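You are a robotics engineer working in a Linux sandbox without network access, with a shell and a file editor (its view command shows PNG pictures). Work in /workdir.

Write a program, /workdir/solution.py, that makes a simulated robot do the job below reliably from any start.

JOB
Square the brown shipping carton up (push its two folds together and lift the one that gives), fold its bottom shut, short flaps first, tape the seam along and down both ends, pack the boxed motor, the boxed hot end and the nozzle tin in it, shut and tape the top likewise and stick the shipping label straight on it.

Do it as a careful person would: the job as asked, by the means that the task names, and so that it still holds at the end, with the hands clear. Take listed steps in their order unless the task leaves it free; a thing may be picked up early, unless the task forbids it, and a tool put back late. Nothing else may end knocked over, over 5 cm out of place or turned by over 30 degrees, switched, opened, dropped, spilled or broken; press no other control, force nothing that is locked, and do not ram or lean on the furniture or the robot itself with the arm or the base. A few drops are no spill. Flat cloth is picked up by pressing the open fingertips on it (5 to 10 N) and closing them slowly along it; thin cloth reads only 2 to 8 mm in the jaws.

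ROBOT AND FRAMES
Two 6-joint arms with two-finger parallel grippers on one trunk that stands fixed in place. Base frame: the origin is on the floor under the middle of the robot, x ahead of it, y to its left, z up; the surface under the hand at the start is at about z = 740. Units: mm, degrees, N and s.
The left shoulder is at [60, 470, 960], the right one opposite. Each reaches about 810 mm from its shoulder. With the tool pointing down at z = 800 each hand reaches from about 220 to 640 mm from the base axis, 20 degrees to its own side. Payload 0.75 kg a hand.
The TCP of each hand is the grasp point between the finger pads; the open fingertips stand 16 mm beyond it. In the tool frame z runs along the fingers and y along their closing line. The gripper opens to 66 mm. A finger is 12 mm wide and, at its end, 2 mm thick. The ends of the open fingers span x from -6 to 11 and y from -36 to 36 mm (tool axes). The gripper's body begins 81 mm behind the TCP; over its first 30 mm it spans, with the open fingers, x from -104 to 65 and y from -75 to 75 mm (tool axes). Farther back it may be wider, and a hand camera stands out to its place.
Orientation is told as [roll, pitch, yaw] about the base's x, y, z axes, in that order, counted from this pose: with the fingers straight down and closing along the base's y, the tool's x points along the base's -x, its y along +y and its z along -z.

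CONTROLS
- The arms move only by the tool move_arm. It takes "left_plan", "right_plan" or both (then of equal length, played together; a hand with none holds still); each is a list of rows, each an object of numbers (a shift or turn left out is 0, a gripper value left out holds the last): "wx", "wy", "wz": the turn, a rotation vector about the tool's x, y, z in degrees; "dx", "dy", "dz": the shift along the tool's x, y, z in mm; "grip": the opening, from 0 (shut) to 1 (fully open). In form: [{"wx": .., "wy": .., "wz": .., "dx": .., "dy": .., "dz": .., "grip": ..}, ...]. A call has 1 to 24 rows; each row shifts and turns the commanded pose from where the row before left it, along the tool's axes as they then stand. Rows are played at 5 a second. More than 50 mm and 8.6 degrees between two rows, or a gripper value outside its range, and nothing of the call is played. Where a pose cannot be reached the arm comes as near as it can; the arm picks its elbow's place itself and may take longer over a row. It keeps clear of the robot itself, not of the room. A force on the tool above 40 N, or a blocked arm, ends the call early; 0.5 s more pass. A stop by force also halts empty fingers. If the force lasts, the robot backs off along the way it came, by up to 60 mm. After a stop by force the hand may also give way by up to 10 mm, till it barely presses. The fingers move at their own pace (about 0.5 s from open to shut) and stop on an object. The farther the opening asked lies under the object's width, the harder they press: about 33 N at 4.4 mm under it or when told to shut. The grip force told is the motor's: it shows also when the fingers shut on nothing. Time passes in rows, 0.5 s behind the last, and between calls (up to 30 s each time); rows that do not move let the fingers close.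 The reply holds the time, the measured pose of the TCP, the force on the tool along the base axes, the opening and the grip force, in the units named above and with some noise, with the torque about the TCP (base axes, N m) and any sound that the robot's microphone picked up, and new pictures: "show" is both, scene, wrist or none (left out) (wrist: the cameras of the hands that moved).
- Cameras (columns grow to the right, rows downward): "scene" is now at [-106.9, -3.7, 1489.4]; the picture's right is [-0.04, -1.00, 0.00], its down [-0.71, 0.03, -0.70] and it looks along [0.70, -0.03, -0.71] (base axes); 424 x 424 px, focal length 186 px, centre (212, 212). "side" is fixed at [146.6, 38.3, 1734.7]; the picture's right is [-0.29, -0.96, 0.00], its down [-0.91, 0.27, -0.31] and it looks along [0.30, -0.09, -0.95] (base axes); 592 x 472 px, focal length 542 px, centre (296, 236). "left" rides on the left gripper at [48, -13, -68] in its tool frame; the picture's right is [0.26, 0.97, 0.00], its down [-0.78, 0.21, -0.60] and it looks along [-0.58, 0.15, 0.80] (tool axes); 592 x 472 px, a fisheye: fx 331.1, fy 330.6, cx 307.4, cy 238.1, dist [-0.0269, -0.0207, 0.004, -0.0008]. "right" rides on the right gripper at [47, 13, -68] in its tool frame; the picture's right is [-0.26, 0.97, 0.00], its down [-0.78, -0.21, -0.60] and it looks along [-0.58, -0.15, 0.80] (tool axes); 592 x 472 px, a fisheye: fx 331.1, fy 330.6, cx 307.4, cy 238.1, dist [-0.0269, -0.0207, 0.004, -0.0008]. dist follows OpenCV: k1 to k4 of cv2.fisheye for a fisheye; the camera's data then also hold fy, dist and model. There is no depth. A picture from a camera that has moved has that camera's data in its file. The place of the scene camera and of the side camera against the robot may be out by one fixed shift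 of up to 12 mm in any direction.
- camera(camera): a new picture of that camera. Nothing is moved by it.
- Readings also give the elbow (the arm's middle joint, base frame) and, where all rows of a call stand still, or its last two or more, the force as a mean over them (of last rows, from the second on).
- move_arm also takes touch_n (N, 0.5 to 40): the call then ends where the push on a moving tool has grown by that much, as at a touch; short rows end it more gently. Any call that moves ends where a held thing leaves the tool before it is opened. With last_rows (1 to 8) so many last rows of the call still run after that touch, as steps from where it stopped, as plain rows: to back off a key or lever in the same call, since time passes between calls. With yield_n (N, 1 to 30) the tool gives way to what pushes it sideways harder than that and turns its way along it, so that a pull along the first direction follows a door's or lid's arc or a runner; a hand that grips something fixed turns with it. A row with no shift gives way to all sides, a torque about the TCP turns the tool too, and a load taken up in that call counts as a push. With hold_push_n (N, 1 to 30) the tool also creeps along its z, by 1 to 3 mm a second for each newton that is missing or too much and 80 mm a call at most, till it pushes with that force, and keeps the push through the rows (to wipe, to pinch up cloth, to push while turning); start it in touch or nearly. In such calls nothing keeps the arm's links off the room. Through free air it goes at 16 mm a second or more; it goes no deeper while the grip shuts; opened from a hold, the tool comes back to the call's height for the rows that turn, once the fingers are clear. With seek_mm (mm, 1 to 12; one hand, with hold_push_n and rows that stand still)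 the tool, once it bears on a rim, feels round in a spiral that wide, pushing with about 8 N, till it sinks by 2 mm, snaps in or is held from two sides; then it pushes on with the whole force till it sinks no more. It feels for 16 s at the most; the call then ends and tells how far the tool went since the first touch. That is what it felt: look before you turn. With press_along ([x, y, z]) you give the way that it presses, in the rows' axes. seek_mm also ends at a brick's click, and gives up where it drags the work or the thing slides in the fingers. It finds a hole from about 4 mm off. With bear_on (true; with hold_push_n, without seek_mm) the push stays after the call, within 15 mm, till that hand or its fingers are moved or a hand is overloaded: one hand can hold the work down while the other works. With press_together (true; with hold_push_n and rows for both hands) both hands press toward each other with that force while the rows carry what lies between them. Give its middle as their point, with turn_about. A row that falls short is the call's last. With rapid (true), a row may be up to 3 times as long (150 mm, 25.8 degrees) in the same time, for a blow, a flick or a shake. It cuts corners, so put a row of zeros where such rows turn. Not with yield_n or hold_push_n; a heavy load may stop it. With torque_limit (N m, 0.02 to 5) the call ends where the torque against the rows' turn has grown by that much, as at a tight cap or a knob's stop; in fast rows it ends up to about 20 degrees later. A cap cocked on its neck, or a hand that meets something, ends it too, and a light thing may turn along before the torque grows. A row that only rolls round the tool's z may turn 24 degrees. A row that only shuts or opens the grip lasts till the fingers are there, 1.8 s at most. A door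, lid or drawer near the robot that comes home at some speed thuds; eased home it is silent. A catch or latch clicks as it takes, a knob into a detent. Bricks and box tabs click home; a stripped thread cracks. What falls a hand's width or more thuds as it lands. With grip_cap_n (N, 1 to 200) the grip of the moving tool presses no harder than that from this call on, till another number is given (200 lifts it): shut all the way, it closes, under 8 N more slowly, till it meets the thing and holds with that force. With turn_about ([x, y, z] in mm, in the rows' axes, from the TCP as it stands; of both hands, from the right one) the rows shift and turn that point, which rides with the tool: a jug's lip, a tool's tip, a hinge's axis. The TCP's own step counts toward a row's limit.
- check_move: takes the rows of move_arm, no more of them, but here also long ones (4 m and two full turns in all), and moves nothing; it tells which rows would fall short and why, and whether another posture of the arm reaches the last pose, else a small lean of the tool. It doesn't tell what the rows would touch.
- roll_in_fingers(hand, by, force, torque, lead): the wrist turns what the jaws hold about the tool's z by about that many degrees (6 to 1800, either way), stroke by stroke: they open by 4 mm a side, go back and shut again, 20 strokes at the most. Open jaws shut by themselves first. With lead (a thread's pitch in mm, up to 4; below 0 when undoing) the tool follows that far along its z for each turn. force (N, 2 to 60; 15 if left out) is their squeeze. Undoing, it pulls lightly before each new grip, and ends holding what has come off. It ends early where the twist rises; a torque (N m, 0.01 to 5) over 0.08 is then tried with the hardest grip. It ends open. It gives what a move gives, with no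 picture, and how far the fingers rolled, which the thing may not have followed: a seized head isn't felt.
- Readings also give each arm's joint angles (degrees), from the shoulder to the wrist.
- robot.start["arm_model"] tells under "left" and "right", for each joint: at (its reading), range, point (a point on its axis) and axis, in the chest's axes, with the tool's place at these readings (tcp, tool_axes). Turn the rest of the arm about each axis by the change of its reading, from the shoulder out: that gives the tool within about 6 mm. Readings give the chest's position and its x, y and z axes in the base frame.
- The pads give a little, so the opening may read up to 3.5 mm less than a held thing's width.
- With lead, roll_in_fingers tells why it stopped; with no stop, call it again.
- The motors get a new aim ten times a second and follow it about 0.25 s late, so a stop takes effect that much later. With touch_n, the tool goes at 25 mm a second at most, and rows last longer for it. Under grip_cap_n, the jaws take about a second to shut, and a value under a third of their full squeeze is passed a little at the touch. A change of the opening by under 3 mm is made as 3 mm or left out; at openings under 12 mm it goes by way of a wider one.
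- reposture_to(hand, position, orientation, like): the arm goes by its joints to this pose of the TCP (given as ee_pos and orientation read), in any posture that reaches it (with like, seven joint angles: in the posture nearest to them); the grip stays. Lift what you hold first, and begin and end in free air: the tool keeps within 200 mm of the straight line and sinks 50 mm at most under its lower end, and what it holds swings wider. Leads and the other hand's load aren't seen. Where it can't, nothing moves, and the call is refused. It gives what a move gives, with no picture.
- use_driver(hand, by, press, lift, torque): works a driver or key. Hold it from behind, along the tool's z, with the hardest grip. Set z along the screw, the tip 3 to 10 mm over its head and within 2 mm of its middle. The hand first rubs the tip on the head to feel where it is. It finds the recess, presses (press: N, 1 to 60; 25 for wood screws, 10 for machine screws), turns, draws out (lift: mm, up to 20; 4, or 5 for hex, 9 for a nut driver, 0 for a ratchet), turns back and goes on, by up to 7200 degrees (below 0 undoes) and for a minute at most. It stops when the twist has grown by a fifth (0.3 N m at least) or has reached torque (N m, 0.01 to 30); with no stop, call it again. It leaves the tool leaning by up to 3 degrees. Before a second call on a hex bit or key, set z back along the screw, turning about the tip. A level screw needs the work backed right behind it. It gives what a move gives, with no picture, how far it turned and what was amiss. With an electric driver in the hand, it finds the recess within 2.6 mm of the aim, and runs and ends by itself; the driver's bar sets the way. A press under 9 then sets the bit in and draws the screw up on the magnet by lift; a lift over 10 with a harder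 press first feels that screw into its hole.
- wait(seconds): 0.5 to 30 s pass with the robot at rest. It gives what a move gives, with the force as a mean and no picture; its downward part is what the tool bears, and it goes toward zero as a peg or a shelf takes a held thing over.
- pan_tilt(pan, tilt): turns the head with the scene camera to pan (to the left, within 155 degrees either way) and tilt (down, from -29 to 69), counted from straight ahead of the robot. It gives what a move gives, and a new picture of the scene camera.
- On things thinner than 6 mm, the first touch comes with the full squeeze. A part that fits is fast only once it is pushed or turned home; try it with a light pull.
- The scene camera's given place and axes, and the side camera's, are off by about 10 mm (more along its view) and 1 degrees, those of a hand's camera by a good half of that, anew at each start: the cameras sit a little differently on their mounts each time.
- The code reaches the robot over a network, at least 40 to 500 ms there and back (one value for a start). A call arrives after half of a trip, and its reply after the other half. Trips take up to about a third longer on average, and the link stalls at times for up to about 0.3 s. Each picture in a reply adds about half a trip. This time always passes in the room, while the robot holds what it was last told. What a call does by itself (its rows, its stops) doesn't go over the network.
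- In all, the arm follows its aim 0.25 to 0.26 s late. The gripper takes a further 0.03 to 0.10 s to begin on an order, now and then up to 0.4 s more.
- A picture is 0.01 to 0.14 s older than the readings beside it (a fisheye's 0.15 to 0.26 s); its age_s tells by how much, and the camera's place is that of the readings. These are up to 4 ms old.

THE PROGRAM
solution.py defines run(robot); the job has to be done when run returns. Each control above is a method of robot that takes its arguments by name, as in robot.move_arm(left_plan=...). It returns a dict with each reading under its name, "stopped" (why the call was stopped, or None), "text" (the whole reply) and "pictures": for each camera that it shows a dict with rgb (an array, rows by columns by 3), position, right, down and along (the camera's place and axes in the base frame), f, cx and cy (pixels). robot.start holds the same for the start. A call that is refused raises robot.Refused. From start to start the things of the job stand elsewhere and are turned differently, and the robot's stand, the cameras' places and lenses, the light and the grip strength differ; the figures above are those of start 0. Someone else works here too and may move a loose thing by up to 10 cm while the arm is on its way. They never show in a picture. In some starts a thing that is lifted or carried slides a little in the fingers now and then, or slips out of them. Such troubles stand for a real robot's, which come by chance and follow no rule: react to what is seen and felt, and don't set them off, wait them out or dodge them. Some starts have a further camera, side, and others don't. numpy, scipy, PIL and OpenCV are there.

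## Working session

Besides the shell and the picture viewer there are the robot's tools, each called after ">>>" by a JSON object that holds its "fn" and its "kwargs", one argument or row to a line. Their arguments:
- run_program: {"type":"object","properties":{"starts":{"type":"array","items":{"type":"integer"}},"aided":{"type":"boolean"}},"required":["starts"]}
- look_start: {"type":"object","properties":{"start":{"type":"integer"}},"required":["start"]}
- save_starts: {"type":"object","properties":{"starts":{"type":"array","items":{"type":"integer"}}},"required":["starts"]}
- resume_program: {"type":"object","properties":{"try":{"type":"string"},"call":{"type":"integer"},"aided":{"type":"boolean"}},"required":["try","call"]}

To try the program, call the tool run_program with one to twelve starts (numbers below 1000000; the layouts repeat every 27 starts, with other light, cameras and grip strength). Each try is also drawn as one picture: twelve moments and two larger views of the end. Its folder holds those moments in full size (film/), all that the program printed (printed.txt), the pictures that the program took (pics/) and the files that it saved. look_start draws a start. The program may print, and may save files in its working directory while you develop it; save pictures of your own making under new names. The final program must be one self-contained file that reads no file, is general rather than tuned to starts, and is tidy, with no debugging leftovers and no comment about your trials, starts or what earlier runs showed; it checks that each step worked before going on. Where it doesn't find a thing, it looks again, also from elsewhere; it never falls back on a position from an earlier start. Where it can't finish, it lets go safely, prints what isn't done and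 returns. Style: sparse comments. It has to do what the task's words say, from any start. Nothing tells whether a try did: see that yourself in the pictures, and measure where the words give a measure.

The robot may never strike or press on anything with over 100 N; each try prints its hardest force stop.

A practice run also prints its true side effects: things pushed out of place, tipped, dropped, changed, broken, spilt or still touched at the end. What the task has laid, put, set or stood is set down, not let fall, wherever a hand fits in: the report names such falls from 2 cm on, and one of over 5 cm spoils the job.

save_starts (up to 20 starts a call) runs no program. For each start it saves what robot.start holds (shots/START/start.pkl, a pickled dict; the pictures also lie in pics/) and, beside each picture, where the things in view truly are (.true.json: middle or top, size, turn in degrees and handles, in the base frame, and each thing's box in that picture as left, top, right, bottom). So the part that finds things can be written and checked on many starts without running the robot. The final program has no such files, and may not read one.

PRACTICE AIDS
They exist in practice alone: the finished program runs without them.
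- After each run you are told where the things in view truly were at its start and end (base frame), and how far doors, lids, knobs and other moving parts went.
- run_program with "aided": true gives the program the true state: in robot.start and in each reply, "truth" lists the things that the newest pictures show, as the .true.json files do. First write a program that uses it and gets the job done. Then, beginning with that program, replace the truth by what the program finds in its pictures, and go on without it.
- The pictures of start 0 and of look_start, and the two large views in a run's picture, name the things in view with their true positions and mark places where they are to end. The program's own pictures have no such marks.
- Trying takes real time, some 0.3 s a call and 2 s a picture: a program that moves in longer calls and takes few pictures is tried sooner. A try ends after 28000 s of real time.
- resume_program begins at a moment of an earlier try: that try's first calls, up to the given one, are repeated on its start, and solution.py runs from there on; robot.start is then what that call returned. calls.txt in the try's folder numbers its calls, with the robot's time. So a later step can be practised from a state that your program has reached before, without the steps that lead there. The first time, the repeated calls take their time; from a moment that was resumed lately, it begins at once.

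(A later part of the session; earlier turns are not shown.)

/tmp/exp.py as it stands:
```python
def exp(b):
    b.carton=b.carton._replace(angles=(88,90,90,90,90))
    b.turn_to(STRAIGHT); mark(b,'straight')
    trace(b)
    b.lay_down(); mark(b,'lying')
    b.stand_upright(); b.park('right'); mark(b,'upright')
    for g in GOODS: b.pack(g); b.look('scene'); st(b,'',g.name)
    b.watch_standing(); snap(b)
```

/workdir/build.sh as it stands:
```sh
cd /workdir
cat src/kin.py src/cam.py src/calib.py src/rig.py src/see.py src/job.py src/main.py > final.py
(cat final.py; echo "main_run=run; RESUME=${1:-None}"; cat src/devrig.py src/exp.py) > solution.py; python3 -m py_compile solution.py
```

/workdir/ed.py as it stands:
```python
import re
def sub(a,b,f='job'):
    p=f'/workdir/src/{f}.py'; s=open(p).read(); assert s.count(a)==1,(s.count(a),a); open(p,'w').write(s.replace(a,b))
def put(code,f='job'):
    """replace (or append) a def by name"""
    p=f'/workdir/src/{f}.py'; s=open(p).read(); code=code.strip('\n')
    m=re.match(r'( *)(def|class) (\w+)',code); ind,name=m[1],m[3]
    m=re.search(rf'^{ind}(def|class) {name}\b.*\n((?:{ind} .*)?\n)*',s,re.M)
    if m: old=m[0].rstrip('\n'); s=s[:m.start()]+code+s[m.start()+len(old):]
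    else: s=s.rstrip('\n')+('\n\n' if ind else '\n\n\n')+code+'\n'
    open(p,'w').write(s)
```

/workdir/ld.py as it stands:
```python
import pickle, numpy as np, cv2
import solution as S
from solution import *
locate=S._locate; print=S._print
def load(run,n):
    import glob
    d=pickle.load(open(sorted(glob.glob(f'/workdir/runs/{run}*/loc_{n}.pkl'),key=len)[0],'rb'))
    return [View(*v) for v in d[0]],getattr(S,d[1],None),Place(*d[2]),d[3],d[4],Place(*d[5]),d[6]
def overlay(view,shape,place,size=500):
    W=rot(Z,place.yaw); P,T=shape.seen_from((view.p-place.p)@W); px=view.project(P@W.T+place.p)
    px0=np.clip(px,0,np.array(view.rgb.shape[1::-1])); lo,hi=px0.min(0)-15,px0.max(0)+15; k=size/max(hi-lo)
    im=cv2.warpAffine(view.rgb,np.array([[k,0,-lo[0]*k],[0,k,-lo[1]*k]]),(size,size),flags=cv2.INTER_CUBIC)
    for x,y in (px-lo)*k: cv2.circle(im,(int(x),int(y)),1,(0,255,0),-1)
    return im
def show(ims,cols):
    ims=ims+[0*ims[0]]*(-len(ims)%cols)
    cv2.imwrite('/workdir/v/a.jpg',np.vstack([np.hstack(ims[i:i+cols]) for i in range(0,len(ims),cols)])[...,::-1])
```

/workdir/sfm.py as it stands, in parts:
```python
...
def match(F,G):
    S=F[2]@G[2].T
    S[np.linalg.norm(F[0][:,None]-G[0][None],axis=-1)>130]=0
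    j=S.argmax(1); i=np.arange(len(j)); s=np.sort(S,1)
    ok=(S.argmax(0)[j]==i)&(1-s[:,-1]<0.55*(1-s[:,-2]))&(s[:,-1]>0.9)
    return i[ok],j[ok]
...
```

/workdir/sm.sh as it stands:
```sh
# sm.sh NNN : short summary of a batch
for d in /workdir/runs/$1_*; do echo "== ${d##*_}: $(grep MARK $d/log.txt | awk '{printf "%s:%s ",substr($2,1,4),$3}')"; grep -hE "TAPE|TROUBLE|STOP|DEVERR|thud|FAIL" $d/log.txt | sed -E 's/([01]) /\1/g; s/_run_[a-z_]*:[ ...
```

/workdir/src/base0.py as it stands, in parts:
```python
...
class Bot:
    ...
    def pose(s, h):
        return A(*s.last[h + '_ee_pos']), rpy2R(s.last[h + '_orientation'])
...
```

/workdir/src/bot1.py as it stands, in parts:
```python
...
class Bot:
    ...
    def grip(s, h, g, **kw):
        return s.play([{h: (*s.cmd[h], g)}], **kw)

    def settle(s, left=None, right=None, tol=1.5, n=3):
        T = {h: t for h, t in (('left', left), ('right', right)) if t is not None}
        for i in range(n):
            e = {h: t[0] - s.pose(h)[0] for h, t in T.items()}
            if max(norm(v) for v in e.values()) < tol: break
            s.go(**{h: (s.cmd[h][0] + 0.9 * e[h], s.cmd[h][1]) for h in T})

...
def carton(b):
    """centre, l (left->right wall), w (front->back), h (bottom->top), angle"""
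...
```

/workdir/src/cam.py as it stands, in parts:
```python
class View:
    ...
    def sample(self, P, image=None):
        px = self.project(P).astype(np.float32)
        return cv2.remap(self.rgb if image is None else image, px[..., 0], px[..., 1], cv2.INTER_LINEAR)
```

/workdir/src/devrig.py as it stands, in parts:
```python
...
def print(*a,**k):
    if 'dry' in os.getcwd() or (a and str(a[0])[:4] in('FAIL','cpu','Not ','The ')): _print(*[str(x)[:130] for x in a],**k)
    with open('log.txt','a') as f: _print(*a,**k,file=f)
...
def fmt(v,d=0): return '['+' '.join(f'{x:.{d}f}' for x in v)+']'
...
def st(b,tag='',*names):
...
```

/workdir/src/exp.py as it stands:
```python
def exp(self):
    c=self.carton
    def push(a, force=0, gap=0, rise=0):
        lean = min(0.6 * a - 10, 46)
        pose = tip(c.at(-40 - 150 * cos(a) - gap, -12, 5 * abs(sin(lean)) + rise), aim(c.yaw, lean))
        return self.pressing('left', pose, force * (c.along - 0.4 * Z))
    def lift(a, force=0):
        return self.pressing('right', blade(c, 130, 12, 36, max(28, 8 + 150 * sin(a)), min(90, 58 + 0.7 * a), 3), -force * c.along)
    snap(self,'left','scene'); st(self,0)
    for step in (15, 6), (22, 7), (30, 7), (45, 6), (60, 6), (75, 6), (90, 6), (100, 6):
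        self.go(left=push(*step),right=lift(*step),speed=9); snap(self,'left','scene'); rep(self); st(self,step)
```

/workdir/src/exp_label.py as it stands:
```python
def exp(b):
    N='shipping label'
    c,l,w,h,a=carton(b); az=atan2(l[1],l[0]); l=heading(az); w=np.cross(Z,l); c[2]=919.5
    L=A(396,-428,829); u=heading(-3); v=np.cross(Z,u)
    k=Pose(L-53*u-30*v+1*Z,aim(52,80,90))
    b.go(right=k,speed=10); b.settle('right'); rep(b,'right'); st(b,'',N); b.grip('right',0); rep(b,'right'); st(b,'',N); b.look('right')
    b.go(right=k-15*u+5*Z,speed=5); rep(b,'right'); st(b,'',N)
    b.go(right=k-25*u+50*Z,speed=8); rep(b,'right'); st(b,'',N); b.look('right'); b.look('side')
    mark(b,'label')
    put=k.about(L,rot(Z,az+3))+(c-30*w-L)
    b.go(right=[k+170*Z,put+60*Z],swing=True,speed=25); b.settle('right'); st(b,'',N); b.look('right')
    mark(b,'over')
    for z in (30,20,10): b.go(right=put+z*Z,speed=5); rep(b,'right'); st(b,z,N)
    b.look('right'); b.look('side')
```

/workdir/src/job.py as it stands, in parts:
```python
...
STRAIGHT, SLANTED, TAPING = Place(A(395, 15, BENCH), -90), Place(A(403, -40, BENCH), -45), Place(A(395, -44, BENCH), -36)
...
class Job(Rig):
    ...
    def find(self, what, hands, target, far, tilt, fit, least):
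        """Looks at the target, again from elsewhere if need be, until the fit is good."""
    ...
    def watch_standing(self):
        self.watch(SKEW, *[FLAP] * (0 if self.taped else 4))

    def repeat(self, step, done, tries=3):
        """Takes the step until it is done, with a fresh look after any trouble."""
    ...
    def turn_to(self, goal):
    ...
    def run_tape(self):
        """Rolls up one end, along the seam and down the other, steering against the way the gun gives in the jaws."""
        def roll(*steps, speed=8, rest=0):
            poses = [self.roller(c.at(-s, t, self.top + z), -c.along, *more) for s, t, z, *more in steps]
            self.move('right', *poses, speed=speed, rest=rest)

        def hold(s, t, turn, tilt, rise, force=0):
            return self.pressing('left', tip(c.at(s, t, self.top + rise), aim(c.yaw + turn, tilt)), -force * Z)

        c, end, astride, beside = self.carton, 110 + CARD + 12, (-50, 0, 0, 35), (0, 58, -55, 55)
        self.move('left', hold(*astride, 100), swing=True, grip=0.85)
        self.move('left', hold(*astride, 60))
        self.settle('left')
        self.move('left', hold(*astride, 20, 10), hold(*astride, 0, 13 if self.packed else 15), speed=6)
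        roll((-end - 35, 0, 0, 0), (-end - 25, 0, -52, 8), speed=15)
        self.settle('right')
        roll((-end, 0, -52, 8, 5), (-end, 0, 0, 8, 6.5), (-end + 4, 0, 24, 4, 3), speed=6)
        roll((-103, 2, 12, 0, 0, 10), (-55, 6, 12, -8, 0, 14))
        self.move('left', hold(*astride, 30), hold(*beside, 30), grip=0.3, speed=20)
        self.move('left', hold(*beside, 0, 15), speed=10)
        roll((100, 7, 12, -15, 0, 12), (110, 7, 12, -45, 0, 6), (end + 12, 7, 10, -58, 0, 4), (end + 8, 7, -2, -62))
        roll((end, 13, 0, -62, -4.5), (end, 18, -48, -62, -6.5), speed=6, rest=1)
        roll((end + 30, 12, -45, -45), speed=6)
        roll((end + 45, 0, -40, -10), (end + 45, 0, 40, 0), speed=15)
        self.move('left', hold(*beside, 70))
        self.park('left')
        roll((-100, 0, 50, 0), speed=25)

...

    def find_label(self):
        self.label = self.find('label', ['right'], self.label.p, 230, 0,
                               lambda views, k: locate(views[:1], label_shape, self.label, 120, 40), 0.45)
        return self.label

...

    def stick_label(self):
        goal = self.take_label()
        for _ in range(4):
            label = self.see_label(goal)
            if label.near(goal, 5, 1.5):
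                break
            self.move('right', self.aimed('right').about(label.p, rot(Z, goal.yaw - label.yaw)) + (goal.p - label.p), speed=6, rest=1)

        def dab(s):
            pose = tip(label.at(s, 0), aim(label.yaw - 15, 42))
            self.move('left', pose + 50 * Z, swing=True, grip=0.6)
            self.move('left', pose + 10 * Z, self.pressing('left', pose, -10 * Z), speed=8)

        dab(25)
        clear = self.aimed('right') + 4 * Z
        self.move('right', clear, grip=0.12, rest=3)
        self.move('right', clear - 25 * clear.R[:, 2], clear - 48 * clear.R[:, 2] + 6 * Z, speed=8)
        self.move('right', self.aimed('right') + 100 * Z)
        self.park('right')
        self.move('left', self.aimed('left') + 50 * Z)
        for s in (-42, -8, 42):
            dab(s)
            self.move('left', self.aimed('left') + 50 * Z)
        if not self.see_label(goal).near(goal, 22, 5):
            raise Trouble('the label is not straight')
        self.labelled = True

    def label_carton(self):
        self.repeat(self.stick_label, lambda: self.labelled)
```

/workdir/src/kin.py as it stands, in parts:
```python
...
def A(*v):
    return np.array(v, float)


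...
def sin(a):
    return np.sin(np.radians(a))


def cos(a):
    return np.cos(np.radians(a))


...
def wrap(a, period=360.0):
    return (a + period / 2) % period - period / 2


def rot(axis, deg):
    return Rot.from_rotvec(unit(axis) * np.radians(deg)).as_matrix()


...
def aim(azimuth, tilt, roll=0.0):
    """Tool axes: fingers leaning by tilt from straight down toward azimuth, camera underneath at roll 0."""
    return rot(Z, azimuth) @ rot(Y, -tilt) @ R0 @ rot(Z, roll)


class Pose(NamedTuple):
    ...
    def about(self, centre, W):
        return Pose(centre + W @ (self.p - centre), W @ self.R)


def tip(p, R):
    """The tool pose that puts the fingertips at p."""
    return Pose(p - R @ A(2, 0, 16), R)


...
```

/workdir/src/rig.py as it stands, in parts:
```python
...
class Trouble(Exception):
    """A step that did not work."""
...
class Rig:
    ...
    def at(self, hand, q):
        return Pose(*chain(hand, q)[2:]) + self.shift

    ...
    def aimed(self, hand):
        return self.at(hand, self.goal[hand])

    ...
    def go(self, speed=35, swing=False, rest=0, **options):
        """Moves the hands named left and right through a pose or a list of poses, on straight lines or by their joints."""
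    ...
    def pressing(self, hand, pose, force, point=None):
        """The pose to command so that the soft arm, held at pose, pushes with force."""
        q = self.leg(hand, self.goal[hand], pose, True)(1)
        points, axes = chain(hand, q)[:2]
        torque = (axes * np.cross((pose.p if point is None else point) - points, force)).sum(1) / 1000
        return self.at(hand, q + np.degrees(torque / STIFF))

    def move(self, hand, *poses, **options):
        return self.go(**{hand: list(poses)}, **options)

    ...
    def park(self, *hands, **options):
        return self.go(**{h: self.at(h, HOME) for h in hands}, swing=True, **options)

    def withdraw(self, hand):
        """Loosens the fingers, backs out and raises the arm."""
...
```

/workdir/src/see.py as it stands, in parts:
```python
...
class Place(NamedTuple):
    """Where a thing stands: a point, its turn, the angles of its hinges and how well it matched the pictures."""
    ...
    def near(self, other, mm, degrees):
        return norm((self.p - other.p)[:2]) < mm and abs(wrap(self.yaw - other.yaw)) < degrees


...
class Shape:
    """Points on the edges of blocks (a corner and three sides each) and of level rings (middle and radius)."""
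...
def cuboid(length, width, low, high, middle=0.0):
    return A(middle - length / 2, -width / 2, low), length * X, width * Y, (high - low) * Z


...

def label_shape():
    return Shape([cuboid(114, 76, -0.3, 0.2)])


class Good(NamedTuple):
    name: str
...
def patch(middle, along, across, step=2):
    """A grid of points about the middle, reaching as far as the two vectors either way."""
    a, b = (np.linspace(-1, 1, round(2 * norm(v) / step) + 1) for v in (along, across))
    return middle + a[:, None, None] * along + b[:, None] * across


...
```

```bash
cd /workdir && cat > /tmp/e.py <<'E'
from ed import *
put('''
def spot_label(view, guess, mm, degrees):
    """Fits a rectangle of the label's size that is paler inside than outside."""
    out = np.repeat([X, -X, Y, -Y], 12, axis=0)
    rim = (out + np.cross(Z, out) * np.tile(np.linspace(-0.9, 0.9, 12), 4)[:, None]) * A(57, 38, 0)
    pale, best = np.log(view.rgb[..., 2].astype(np.float32) + 15), guess
    for step, n, m in ((5, mm / 5, degrees // 5), (2, 3, 3), (0.7, 3, 3)):
        middles, fits = patch(best.p, n * step * X, n * step * Y, step).reshape(-1, 1, 3), []
        for yaw in best.yaw + step * np.arange(-m, m + 1):
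            inside, outside = (view.sample(middles + (rim + k * (step + 1.5) * out) @ rot(Z, -yaw), pale) for k in (-1, 1))
            scores = np.tanh(2.5 * (inside - outside)).mean(1)
            fits.append(Place(middles[scores.argmax(), 0], yaw, (), scores.max()))
        best = max(fits, key=lambda fit: fit.match)
    return best
''','see')
E
./py /tmp/e.py; sh build.sh; cat > /tmp/t.py <<'E'
from ld import *
import glob,re,time
for d in sorted(glob.glob('runs/106*')+glob.glob('runs/101*')):
    for l in open(d+'/log.txt'):
        m=re.match(r'#(\d+) SEE label_s',l)
        if not m: continue
        views,model,guess,a,k,f,T=pickle.load(open(f'{d}/loc_{m[1]}.pkl','rb'))[:0] or load(d[5:],m[1])
        t=[t for t in T if t['name']=='shipping label']
        g=spot_label(views[0],guess,a[0],45)
        e=lambda f:fmt(np.append((f.p-t[0]['centre'])[:2],wrap(f.yaw-t[0]['yaw']-90,180))) if t else '-'
        print(d[5:].replace('start',''),m[1],'F' if a[0]>100 else 'C',e(f),'%.2f'%f.match,'new',e(g),'%.2f'%g.match,t and t[0]['tilt'])
E
time ./py /tmp/t.py | awk '{printf "%s | ", $0; if (NR%2==0) print ""}'
```

```text
106_1 27 F [4 0 0] 0.76 new [4 0 -0] 0.96 0 | 106_1 538 F [4 0 0] 0.82 new [4 1 0] 0.96 0 | 
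106_1 553 C [-25 40 4] 0.36 new [4 -7 5] 0.49 18 | 106_1 557 C [-24 43 1] 0.35 new [6 -11 0] 0.53 16 | 
106_1 561 C [6 -8 3] 0.38 new [6 -10 2] 0.57 12 | 106_1 565 C [-20 43 -5] 0.37 new [7 -9 11] 0.37 25 | 
106_1 586 C [1 0 0] 0.63 new [1 1 0] 0.76 0 | 106_1 603 F [83 -383 40] 0.40 new [13 -307 30] 0.38 0 | 
106_1 606 F [77 -383 40] 0.39 new [37 -295 29] 0.42 0 | 106_1 610 F [76 -385 40] 0.68 new [3 -314 27] 0.38 0 | 
106_1 635 F [143 -362 40] 0.47 new [143 -362 39] 0.45 0 | 106_10 27 F [5 4 0] 0.82 new [6 3 -1] 0.88 0 | 
106_10 521 F [5 4 0] 0.77 new [6 5 -0] 0.98 0 | 106_10 537 C [6 -2 0] 0.45 new [5 -4 1] 0.62 10 | 
106_10 541 C [6 -1 1] 0.44 new [4 -2 1] 0.68 9 | 106_10 562 C [3 2 1] 0.72 new [2 1 1] 0.91 0 | 
106_15 26 F [1 1 0] 0.78 new [2 0 0] 0.92 0 | 106_15 588 F [1 1 0] 0.78 new [2 1 0] 0.96 0 | 
106_15 604 C [10 80 62] 0.37 new [11 -12 11] 0.35 17 | 106_15 608 C [-45 79 63] 0.42 new [66 49 70] 0.33 16 | 
106_15 612 C [-65 124 69] 0.40 new [-99 115 54] 0.39 19 | 106_15 616 C [-98 145 76] 0.44 new [-103 134 -71] 0.40 23 | 
106_15 638 C [11 364 2] 0.42 new [19 359 2] 0.39 90 | 106_15 654 F [69 24 86] 0.50 new [-7 107 -87] 0.43 58 | 
106_15 679 F [54 -65 -87] 0.51 new [60 106 -73] 0.47 83 | 106_2 26 F [15 0 1] 0.83 new [15 -1 1] 0.98 0 | 
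106_2 542 F [15 -0 1] 0.79 new [15 -1 1] 0.98 0 | 106_2 555 C [54 74 -82] 0.36 new [64 -30 -86] 0.40 11 | 
106_2 559 C [-9 83 -82] 0.43 new [102 44 88] 0.28 10 | 106_2 563 C [-54 84 -76] 0.44 new [-48 78 -79] 0.37 9 | 
106_2 568 C [-85 96 -71] 0.41 new [-89 64 -38] 0.33 9 | 106_2 590 C [18 355 54] 0.45 new [-2 332 -4] 0.38 89 | 
106_2 607 F [9 40 -13] 0.44 new [-2 116 -12] 0.45 92 | 106_2 610 F [43 -59 -19] 0.30 new [-18 78 -17] 0.41 93 | 
106_2 613 F [92 72 -80] 0.63 new [8 158 -82] 0.45 90 | 106_2 629 C [20 88 33] 0.35 new [41 -5 22] 0.30 26 | 
106_2 633 C [36 129 -90] 0.38 new [121 51 79] 0.25 3 | 106_2 637 C [12 88 -90] 0.43 new [14 58 -56] 0.36 3 | 
106_2 641 C [16 86 -88] 0.50 new [14 45 -56] 0.39 0 | 106_2 663 C [32 83 -85] 0.47 new [13 48 -57] 0.46 0 | 
106_2 679 F [111 -322 -54] 0.60 new [55 -247 -61] 0.42 0 | 106_23 27 F [-3 -5 -1] 0.61 new [-2 -4 -1] 0.96 0 | 
106_24 27 F [-8 1 -1] 0.72 new [-7 1 -1] 0.89 0 | 106_24 643 F [-7 1 -1] 0.67 new [-7 1 -1] 0.96 0 | 
106_24 657 C [-6 -3 -1] 0.40 new [-4 -10 -0] 0.72 11 | 106_24 661 C [-4 -4 1] 0.45 new [-6 -5 1] 0.62 8 | 
106_24 665 C [-3 -4 2] 0.44 new [-5 -6 -0] 0.60 9 | 106_24 689 F [39 -376 47] 0.47 new [-39 -298 44] 0.47 0 | 
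106_24 712 F [8 -388 36] 0.45 new [-6 -299 42] 0.50 0 | 106_24 715 F [132 -427 47] 0.46 new [16 -286 44] 0.38 0 | 
106_24 731 C [-6 -3 1] 0.60 new [-6 -4 1] 0.74 0 | 106_24 752 C [-7 -2 0] 0.69 new [-7 -2 1] 0.82 0 | 
106_25 27 F [-1 -6 -1] 0.66 new [-0 -6 -1] 0.97 0 | 106_25 531 F [-1 -6 -1] 0.73 new [-1 -6 -1] 0.97 0 | 
106_25 547 C [7 -8 -0] 0.51 new [8 -10 2] 0.61 10 | 106_25 551 C [8 -9 -0] 0.51 new [8 -9 2] 0.62 9 | 
106_25 575 F [113 -414 43] 0.41 new [39 -335 39] 0.42 0 | 106_25 578 F [111 -414 44] 0.40 new [64 -322 38] 0.41 0 | 
106_25 581 F [110 -415 43] 0.62 new [33 -338 38] 0.38 0 | 106_25 597 C [4 -7 -0] 0.54 new [5 -9 0] 0.83 0 | 
106_25 601 C [4 -7 -0] 0.53 new [5 -8 -2] 0.81 0 | 106_25 605 C [4 -6 -0] 0.55 new [5 -7 -1] 0.79 0 | 
106_25 609 C [4 -5 -0] 0.57 new [5 -7 -0] 0.86 0 | 106_25 632 F [116 -403 43] 0.51 new [82 -335 36] 0.50 0 | 
106_25 648 C [3 -5 -0] 0.57 new [4 -7 0] 0.84 0 | 106_25 652 C [3 -5 -0] 0.57 new [4 -7 -0] 0.83 0 | 
106_25 656 C [3 -5 -0] 0.57 new [4 -7 -0] 0.81 0 | 106_25 660 C [4 -6 -0] 0.58 new [4 -7 -1] 0.81 0 | 
106_4 27 F [4 0 -1] 0.67 new [4 -0 -1] 0.93 0 | 106_4 551 F [4 -1 -0] 0.66 new [5 -1 -1] 0.89 0 | 
106_4 566 C [12 -7 1] 0.46 new [10 -8 -2] 0.52 9 | 106_4 570 C [11 -6 2] 0.45 new [9 -7 -0] 0.55 9 | 
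106_4 591 C [7 -3 -1] 0.76 new [6 -2 0] 0.86 0 | 106_4 609 F [27 -304 42] 0.52 new [21 -337 36] 0.44 0 | 
106_4 623 C [7 -3 -1] 0.65 new [7 -3 -0] 0.73 0 | 106_4 645 F [18 -244 44] 0.48 new [-24 -193 40] 0.30 0 | 
106_4 661 C [7 -3 0] 0.59 new [7 -3 -0] 0.77 0 | 106_4 682 C [7 -3 -0] 0.79 new [7 -2 0] 0.83 0 | 
106_6 26 F [4 4 0] 0.74 new [4 4 -1] 0.91 0 | 106_6 534 F [3 4 0] 0.75 new [4 4 0] 0.97 0 | 
106_6 547 C [21 61 -84] 0.42 new [0 -22 78] 0.40 90 | 106_6 551 C [-40 72 -86] 0.43 new [76 41 -84] 0.32 89 | 
106_6 555 C [-78 73 -80] 0.47 new [-88 85 -61] 0.25 89 | 106_6 559 C [-91 94 -69] 0.46 new [-119 99 -42] 0.34 88 | 
106_6 581 C [43 352 66] 0.44 new [9 351 -84] 0.40 92 | 106_6 596 F [-9 159 -35] 0.49 new [-21 116 -28] 0.42 87 | 
106_6 612 C [228 274 72] 0.44 new [283 217 70] 0.25 0 | 106_6 616 C [214 228 72] 0.45 new [220 227 -83] 0.24 0 | 
106_6 620 C [214 227 71] 0.43 new [330 207 18] 0.25 0 | 106_6 624 C [214 228 72] 0.44 new [306 207 49] 0.36 0 | 
106_6 646 C [209 236 70] 0.43 new [289 217 70] 0.23 0 | 106_6 663 F [210 52 -80] 0.49 new [141 62 -62] 0.38 0 | 
106_6 679 C [225 282 71] 0.43 new [308 206 74] 0.25 0 | 106_6 683 C [203 240 70] 0.43 new [287 218 69] 0.26 0 | 
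106_6 687 C [203 240 70] 0.44 new [292 213 70] 0.32 0 | 106_6 691 C [210 236 71] 0.44 new [326 199 44] 0.34 0 | 
106_6 713 C [206 244 69] 0.40 new [303 214 82] 0.20 0 | 
real	0m19.862s
user	0m16.551s
sys	0m3.245s
```

```bash
cd /workdir && cat > /tmp/e.py <<'E'
from ed import *
sub('''def spot_label(view, guess, mm, degrees):
    """Fits a rectangle of the label's size that is paler inside than outside."""''','''def spot_label(view, guess, mm, degrees, lifted=0):
    """Fits a rectangle of the label's size that is paler inside than outside; its near end may be lifted."""''','see')
sub('''* A(57, 38, 0)
''','''* A(57, 38, 0)
    rim[:, 2] = lifted * (0.5 - rim[:, 0] / 114)
''','see')
sub('''def label_shape():
    return Shape([cuboid(114, 76, -0.3, 0.2)])


''','','see')
put('''
    def find_label(self):
        self.label = self.find('label', ['right'], self.label.p, 230, 0, lambda views, k: spot_label(views[0], self.label, 120, 40), 0.65)
''')
put('''
    def take_label(self, goal):
        """Pinches its free end from the side, draws it off the feeder and trails it onto the carton."""
        self.find_label()
        label = self.label
        take = Pose(label.at(-47, -24, 1), aim(label.yaw + 80, 84, 90))
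        put = take.about(label.p, rot(Z, goal.yaw - label.yaw)) + (goal.at(0, 0, 11) - label.p)
        ready = take - 60 * take.R[:, 2]
        self.move('right', ready + 100 * Z, swing=True, grip=0.35)
        self.move('right', ready)
        self.settle('right', within=2.5)
        self.move('right', take, speed=10)
        self.settle('right')
        self.grip('right', 0)
        self.move('right', take - 15 * label.along + 5 * Z, take - 25 * label.along + 50 * Z, speed=7)
        self.move('right', take + 90 * Z, put + 10 * goal.along + 70 * Z, speed=20)
        self.move('right', put, speed=7)
''')
put('''
    def see_label(self, goal, lifted=0):
        return self.find('label', ['left'], goal.p, 290, 20, lambda views, k: spot_label(views[0], goal, 50, 45, lifted), 0.48)

    def dab(self, label, *points):
        """Presses on the label at each of the points, and stays on the last."""
        poses = [tip(label.at(*point), aim(label.yaw - 75, 30)) for point in points]
        self.move('left', poses[0] + 50 * Z, swing=True, grip=0)
        path = [step for pose in poses for step in (pose + 14 * Z, *[self.pressing('left', pose, -9 * Z)] * 3, pose + 14 * Z)]
        self.move('left', *path[:-1], speed=10)

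    def label_place(self):
        return Place(self.carton.at(55, 0, self.top), self.carton.yaw + 90)
''')
put('''
    def stick_label(self):
        goal = self.label_place()
        self.take_label(goal)
        for _ in range(3):
            label = self.see_label(goal, 14)
            if label.near(goal, 10, 2.5):
                break
            self.move('right', self.aimed('right').about(label.p, rot(Z, goal.yaw - label.yaw)) + (goal.p - label.p), speed=6, rest=1)
        self.dab(goal, (45, 0), (18, 0), (-10, 0))
        self.labelled, clear = True, self.aimed('right') + 4 * Z
        self.move('right', clear, grip=0.12, rest=3)
        self.move('right', clear - 25 * clear.R[:, 2], clear - 50 * clear.R[:, 2] + 6 * Z, speed=8)
        self.move('right', self.aimed('right') + 100 * Z)
        self.park('right')
        self.move('left', self.aimed('left') + 70 * Z)
''')
put('''
    def label_carton(self):
        self.turn_to(STRAIGHT)
        self.repeat(self.stick_label, lambda: self.labelled)
        self.dab(self.see_label(self.label_place()), *itertools.product(range(47, -49, -19), (-22, 22)))
        self.move('left', self.aimed('left') + 70 * Z)
        self.watch_standing()
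        if not self.see_label(self.label_place()).near(self.label_place(), 25, 6):
            raise Trouble('the label is not straight')
''')
sub('''            pose = tip(c.at(-40 - 150 * cos(a) - gap, -12, 5 * abs(sin(lean)) + rise), aim(c.yaw, lean))''',
'''            pose = tip(c.at(-40 - 150 * cos(a) - gap, -12, 5 * abs(sin(lean)) + np.clip(a / 5 - 7, 0, 8) + rise), aim(c.yaw, lean))''')
sub('''(45, 6), (60, 6), (75, 6), (90, 6), (100, 6)
        self.go(left=[push(*step) for step in steps], right=[lift(*step) for step in steps], speed=9)
        span = (self.pose('right').p - self.pose('left').p) @ c.along
        self.go(left=[push(65, 0, 0, 6), push(40, 0, 0, 12), push(20, 0, 20, 150)], right=[lift(90)] * 3, speed=20)
        if not 120 < span < 235:
            self.move('right', lift(45), lift(0), speed=15)
            raise Trouble('the carton did not open')
''','''(45, 6), (60, 5), (75, 5), (90, 5), (100, 4.5)
        with suppress(Trouble):  # the span between the hands tells how far it got
            self.go(left=[push(*step) for step in steps], right=[lift(*step) for step in steps], speed=9)
        if not 120 < (self.pose('right').p - self.pose('left').p) @ c.along < 235:
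            self.withdraw('left')
            self.move('right', lift(45), lift(0), speed=15)
            raise Trouble('the carton did not open')
        self.go(left=[push(65), push(40, 0, 0, 11), push(20, 0, 20, 150)], right=[lift(90)] * 3, speed=20)
''')
E
./py /tmp/e.py; cp src/exp_all.py src/exp.py; cat >> src/exp_all.py <<'E'
_spot=spot_label
def spot_label(view,guess,*a):
    f=_spot(view,guess,*a); b=DEV[0]
    pickle.dump(([(view.pic,view.p,view.R,view.mask)],'spot_label',tuple(guess),a,{},tuple(f),b.robot.truth),open(f'loc_{b.robot.n}.pkl','wb'))
    print(f'#{b.robot.n} SEE label {fmt(f.p)} {f.yaw:.0f} m{f.match:.2f}',end='')
    if b.robot.truth: st(b,'','shipping label')
    else: print()
    return f
E
cp src/exp_all.py src/exp.py; sh build.sh; sed -i 's/g=spot_label(views\[0\],guess,a\[0\],45)/if a[0]>100 or not t or not 5<t[0]["tilt"]<14: continue\n        g=S._spot(views[0],guess,a[0],45,14)/' /tmp/t.py; ./py /tmp/t.py | awk '{printf "%s | ", $0; if (NR%2==0) print ""}'; cat dry.py | cut -c1-220
```

```text
106_1 561 C [6 -8 3] 0.38 new [-1 -1 2] 0.60 12 | 106_10 537 C [6 -2 0] 0.45 new [1 1 0] 0.68 10 | 
106_10 541 C [6 -1 1] 0.44 new [2 2 2] 0.70 9 | 106_2 555 C [54 74 -82] 0.36 new [58 -22 -86] 0.34 11 | 
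106_2 559 C [-9 83 -82] 0.43 new [96 37 -87] 0.38 10 | 106_2 563 C [-54 84 -76] 0.44 new [-50 83 -78] 0.34 9 | 
106_2 568 C [-85 96 -71] 0.41 new [-88 73 -42] 0.32 9 | 106_24 657 C [-6 -3 -1] 0.40 new [-8 -1 1] 0.67 11 | 
106_24 661 C [-4 -4 1] 0.45 new [-9 -0 -1] 0.57 8 | 106_24 665 C [-3 -4 2] 0.44 new [-8 -1 1] 0.50 9 | 
106_25 547 C [7 -8 -0] 0.51 new [6 -6 2] 0.57 10 | 106_25 551 C [8 -9 -0] 0.51 new [5 -8 3] 0.58 9 | 
106_4 566 C [12 -7 1] 0.46 new [6 -3 1] 0.58 9 | 106_4 570 C [11 -6 2] 0.45 new [6 -3 0] 0.62 9 | 
import sys, os, pickle, numpy as np, traceback
os.makedirs('/tmp/dry',exist_ok=True); os.chdir('/tmp/dry'); sys.path.insert(0,'/workdir')
import solution as S
start=pickle.load(open('/workdir/shots/0/start.pkl','rb'))
class Fake:
    Refused=Exception; start=start
    def camera(s,camera): return start
    def wait(s,**k): return start
    def reposture_to(s,**k): return start
def play(self,paths,grip=None,show=None,**o):
    who=[f'{f.name}:{f.lineno}' for f in traceback.extract_stack() if f.name not in('go','both','move','play','grip','park','g')][-1]
    for h,qs in paths.items():
        bad=[]
        for q in qs:
            pts=S.chain(h,q)[0]; w=pts[3]
            if (w[0]<230 and w[2]<861) or q[2]<28 or abs(q[4])<12 or np.abs(q-self.goal[h]).max()>25 or max(abs(q[3]),abs(q[5]))>162 or q[1]>65: bad.append((S.fmt(w),S.fmt(q)))
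            self.goal[h]=q
        if bad: print('WARN',who,h,len(bad),*bad[len(bad)//2])
        self.reply=dict(self.reply); self.reply[h+'_joint angles']=np.insert(q-self.zero[h],2,0)
        if len(sys.argv)>1 and sys.argv[1] in who: print(who,h,S.fmt(self.aimed(h).p),S.fmt(q))
    return True
S.locate=lambda v,m,g,*a,**k:g._replace(match=1)
S.Rig.touch_down=lambda *a,**k:True
S.Rig.play=play; S.Rig.settle=S.st=S.rep=S.mark=S.trace=lambda *a,**k:None
if os.path.exists('/workdir/dry_extra.py'): exec(open('/workdir/dry_extra.py').read())
S.run(Fake()); print('dry ok')
```

```bash
cd /workdir && cat dry_extra.py | cut -c1-200; echo 'S.spot_label=lambda v,g,*a:g._replace(match=1)' >> dry_extra.py; ./py dry.py label 2>&1 | tail -22 | cut -c1-140;  ./py dry.py dab 2>&1 | grep dab | cut -c1-140
```

```text
S.gunstate=lambda b:None
S.spot_good=lambda v,g,m,r:S.Place(S.A(dict(m=570,e=480,t=340)[g.name.split()[-1][0]],350,754),-70,(),1)
_sz=S.Job.seize
def sz(s,h,t,sh,g,w,f):
    s.width=lambda h:w
    return _sz(s,h,t,sh,g,w,f)
S.Job.seize=sz
_tb=S.Job.take_back_flap
def tb(s):
    s.width=lambda h:2.5
    return _tb(s)
S.Job.take_back_flap=tb
S.Rig.take_command=lambda *a,**k:None
KEY=np.array([[x,y,16] for x in(-6,11) for y in(-36,36)]+[[0,y,-75] for y in(-75,-40,0,40,75)]+[[58,0,-62],[47,0,-53]]+[[x,y,z] for x in(-107,-63) for y in(-20,20) for z in(-96,-134)]+[[0,0,-150],[0,0
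def gap(s,h,q):
    c=s.carton; B=s.model(*c.angles[:1 if s.model in(S.lying,S.on_side) else 5]).blocks; p,R=s.at(h,q); P=(p+KEY@R.T-c.p)@S.rot(S.Z,c.yaw)
    u=(P-B[:,:1])@np.linalg.inv(B[:,1:]); d=np.linalg.norm((u-np.clip(u,0,1))@B[:,1:],axis=-1); return d.min(),d.min(0).argmin()
_go=S.Rig.go; _pl=S.Rig.play; SW=[0]
def go(s,**k):
    SW[0]=k.get('swing'); return _go(s,**k)
def play(s,paths,**k):
    if SW[0]:
        for h,qs in paths.items():
            d=[gap(s,h,q) for q in qs]; i=int(np.argmin([x[0] for x in d]))
            if d[i][0]<18: print('NEAR',[f'{f.name}:{f.lineno}' for f in traceback.extract_stack() if f.name not in('go','both','move','play','grip','park','g','find','watch','watch_standing')][-1],h,
    SW[0]=0; return _pl(s,paths,**k)
S.Rig.go=go; S.Rig.play=play
def sv(s): s.masks={h:None for h in S.HANDS}
S.Job.survey=sv
_st=S.Job.seam_is_taped
S.Job.seam_is_taped=lambda s:_st(s) or True
_su=S.Job.stand_upright
def su(s):
    s.width=lambda h:2.5
    return _su(s)
S.Job.stand_upright=su
_ot=S.Job.open_tube
def ot(s):
    s.pose=lambda h:S.Job.pose(s,h)+S.A(0,35*S.SIDE[h],0); _ot(s); del s.pose
S.Job.open_tube=ot
_sp=S.Job.spread_long_flaps
def sp(s):
    _sp(s); s.carton=s.carton._replace(angles=(90,-28,0,-28,0))
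S.Job.spread_long_flaps=sp
TAPE False
NEAR fold_short_flaps:1041 left 11 [11. 36. 16.] 0 1
NEAR fold_short_flaps:1041 right 11 [ 11. -36.  16.] 0 1
WARN turn_carton:1005 right 1 [262 -222 1003] [51 14 127 36 12 -48]
TAPE False
WARN turn_carton:1007 right 1 [262 -222 1003] [51 14 127 36 12 -48]
take_label:1318 right [353 -508 936] [-42 25 121 59 102 -61]
take_label:1319 right [353 -508 836] [-42 43 118 58 95 -73]
take_label:1321 right [363 -449 830] [-33 42 123 66 90 -77]
take_label:1323 right [363 -449 830] [-33 42 123 66 90 -77]
take_label:1324 right [338 -449 880] [-36 31 131 64 92 -74]
take_label:1325 right [358 -64 927] [39 25 124 132 62 -67]
take_label:1326 right [348 -64 857] [40 38 123 137 70 -77]
stick_label:1351 right [348 -64 861] [40 37 123 137 69 -76]
stick_label:1352 right [339 -113 872] [33 32 132 131 73 -78]
stick_label:1353 right [339 -113 972] [33 12 133 125 62 -62]
stick_label:1354 right [313 -402 1060] [15 -25 115 0 80 10]
stick_label:1355 left [378 -27 912] [54 34 73 14 48 -28]
label_carton:1361 left [340 -5 913] [56 26 86 14 43 -27]
The carton is packed, taped and labelled.
cpu 4
dry ok
dab:1334 left [438 -34 910] [49 42 60 16 52 -33]
dab:1336 left [378 -27 842] [54 39 77 17 39 -32]
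dab:1334 left [440 -56 910] [50 47 51 15 56 -30]
dab:1336 left [340 -5 843] [56 32 90 18 33 -32]
```

```bash
cd /workdir
grep -c "ct label\|label" runs/106_start24/log.txt; grep -h "^ gun" runs/106_start*/log.txt | sed 's/.*swz\[//; s/\].*//' | awk '{k=NR%5; n[k]++; s[k]+=$2; q[k]+=$2*$2; if($2>mx[k])mx[k]=$2; if($2<mn[k])mn[k]=$2} END{for(k=1;k<=5;k++){j=k%5; print k,n[j],s[j]/n[j],sqrt(q[j]/n[j]-(s[j]/n[j])^2),mn[j],mx[j]}}'; for s in 1 10 15 2 4 6 24 25; do grep -h "^ gun" runs/106_start$s/log.txt | sed 's/.*swz\[//; s/\].*//' | awk '{printf "%s ",$2; if(NR%5==0) printf "| "}'; echo; done; grep -E "SEE (upside|held|gun)" runs/106_start24/log.txt | sed -n 8,20p | cut -c1-150
```

```text
13
1 17 14.8824 4.15696  22
2 17 5.23529 4.47909 -2 15
3 17 3.82353 5.89352 -14 13
4 17 6.47059 9.03013 -15 18
5 17 1.17647 8.26214 -14 15
14 5 7 9 4 | 15 5 13 15 7 | 
13 4 6 4 15 | 11 -0 6 -3 -5 | 
21 5 1 9 3 | 14 8 4 -2 -12 | 
17 8 3 11 4 | 17 6 4 10 2 | 
13 1 -5 -5 -14 | 8 -1 5 -15 -14 | 
21 15 8 14 4 | 20 12 8 17 7 | 
22 10 10 18 13 | 10 2 2 7 2 | 15 8 5 16 4 | 
13 3 -14 -4 -5 | 9 -2 2 9 5 | 
#172 SEE gun_sha [349 -292 740] 8 [] m0.57
#178 SEE gun_sha [349 -293 741] 8 [] m0.76
#181 SEE gun_sha [347 -276 741] 4 [] m0.74
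#189 SEE held_gu [-18 16 2] -7 [] m0.34
#199 SEE held_gu [-22 12 2] 1 [] m0.33
#203 SEE upside_ [392 -40 740] -37 [87 46 89 49 86] m0.37 T  bb=48 fb=47 lb=89 rb=89 a=87 c[397 -41 866] l-36/-0 hz-1.00
#243 SEE upside_ [391 -41 740] -38 [87 90 90 90 90] m0.31 T  bb=90 fb=90 ft=2 lb=90 rb=90 a=87 c[395 -43 866] l-36/-0 hz-1.00
#250 SEE upside_ [391 -41 740] -38 [87 71 110 90 101] m0.32 T  bb=90 fb=90 ft=2 lb=90 rb=90 a=87 c[395 -43 866] l-36/-0 hz-1.00
#253 SEE gun_sha [342 -276 741] 8 [] m0.56
#260 SEE gun_sha [343 -278 741] 8 [] m0.69
#263 SEE gun_sha [345 -284 741] 11 [] m0.71
#271 SEE held_gu [-16 16 2] -8 [] m0.34
#281 SEE held_gu [-17 11 2] 1 [] m0.35
```

```bash
cd /workdir && cat > /tmp/e.py <<'E'
from ed import *
sub('''        roll((-end - 35, 0, 0, 0), (-end - 25, 0, -52, 8), speed=15)''','''        roll((-end - 35, 0, 0, 0), (-end - 25, -6, -52, 8), speed=15)''')
sub('''        roll((-end, 0, -52, 8, 5), (-end, 0, 0, 8, 6.5), (-end + 4, 0, 24, 4, 3), speed=6)
        roll((-103, 2, 12, 0, 0, 10), (-55, 6, 12, -8, 0, 14))''','''        roll((-end, -7, -52, 8, 5), (-end, -10, 0, 8, 6.5), (-end + 4, -10, 24, 4, 3), speed=6)
        roll((-103, -4, 12, 0, 0, 10), (-55, 3, 12, -8, 0, 14))''')
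sub('''        roll((100, 7, 12, -15, 0, 12), (110, 7, 12, -45, 0, 6), (end + 12, 7, 10, -58, 0, 4), (end + 8, 7, -2, -62))
        roll((end, 13, 0, -62, -4.5), (end, 18, -48, -62, -6.5), speed=6, rest=1)
        roll((end + 30, 12, -45, -45), speed=6)''','''        roll((100, 5, 12, -15, 0, 12), (110, 5, 12, -45, 0, 6), (end + 12, 5, 10, -58, 0, 4), (end + 8, 5, -2, -62))
        roll((end, 10, 0, -62, -4.5), (end, 14, -48, -62, -6.5), speed=6, rest=1)
        roll((end + 30, 11, -45, -45), speed=6)''')
E
./py /tmp/e.py; sh build.sh; ./py dry.py | tail -2
```

```text
cpu 4
dry ok
```

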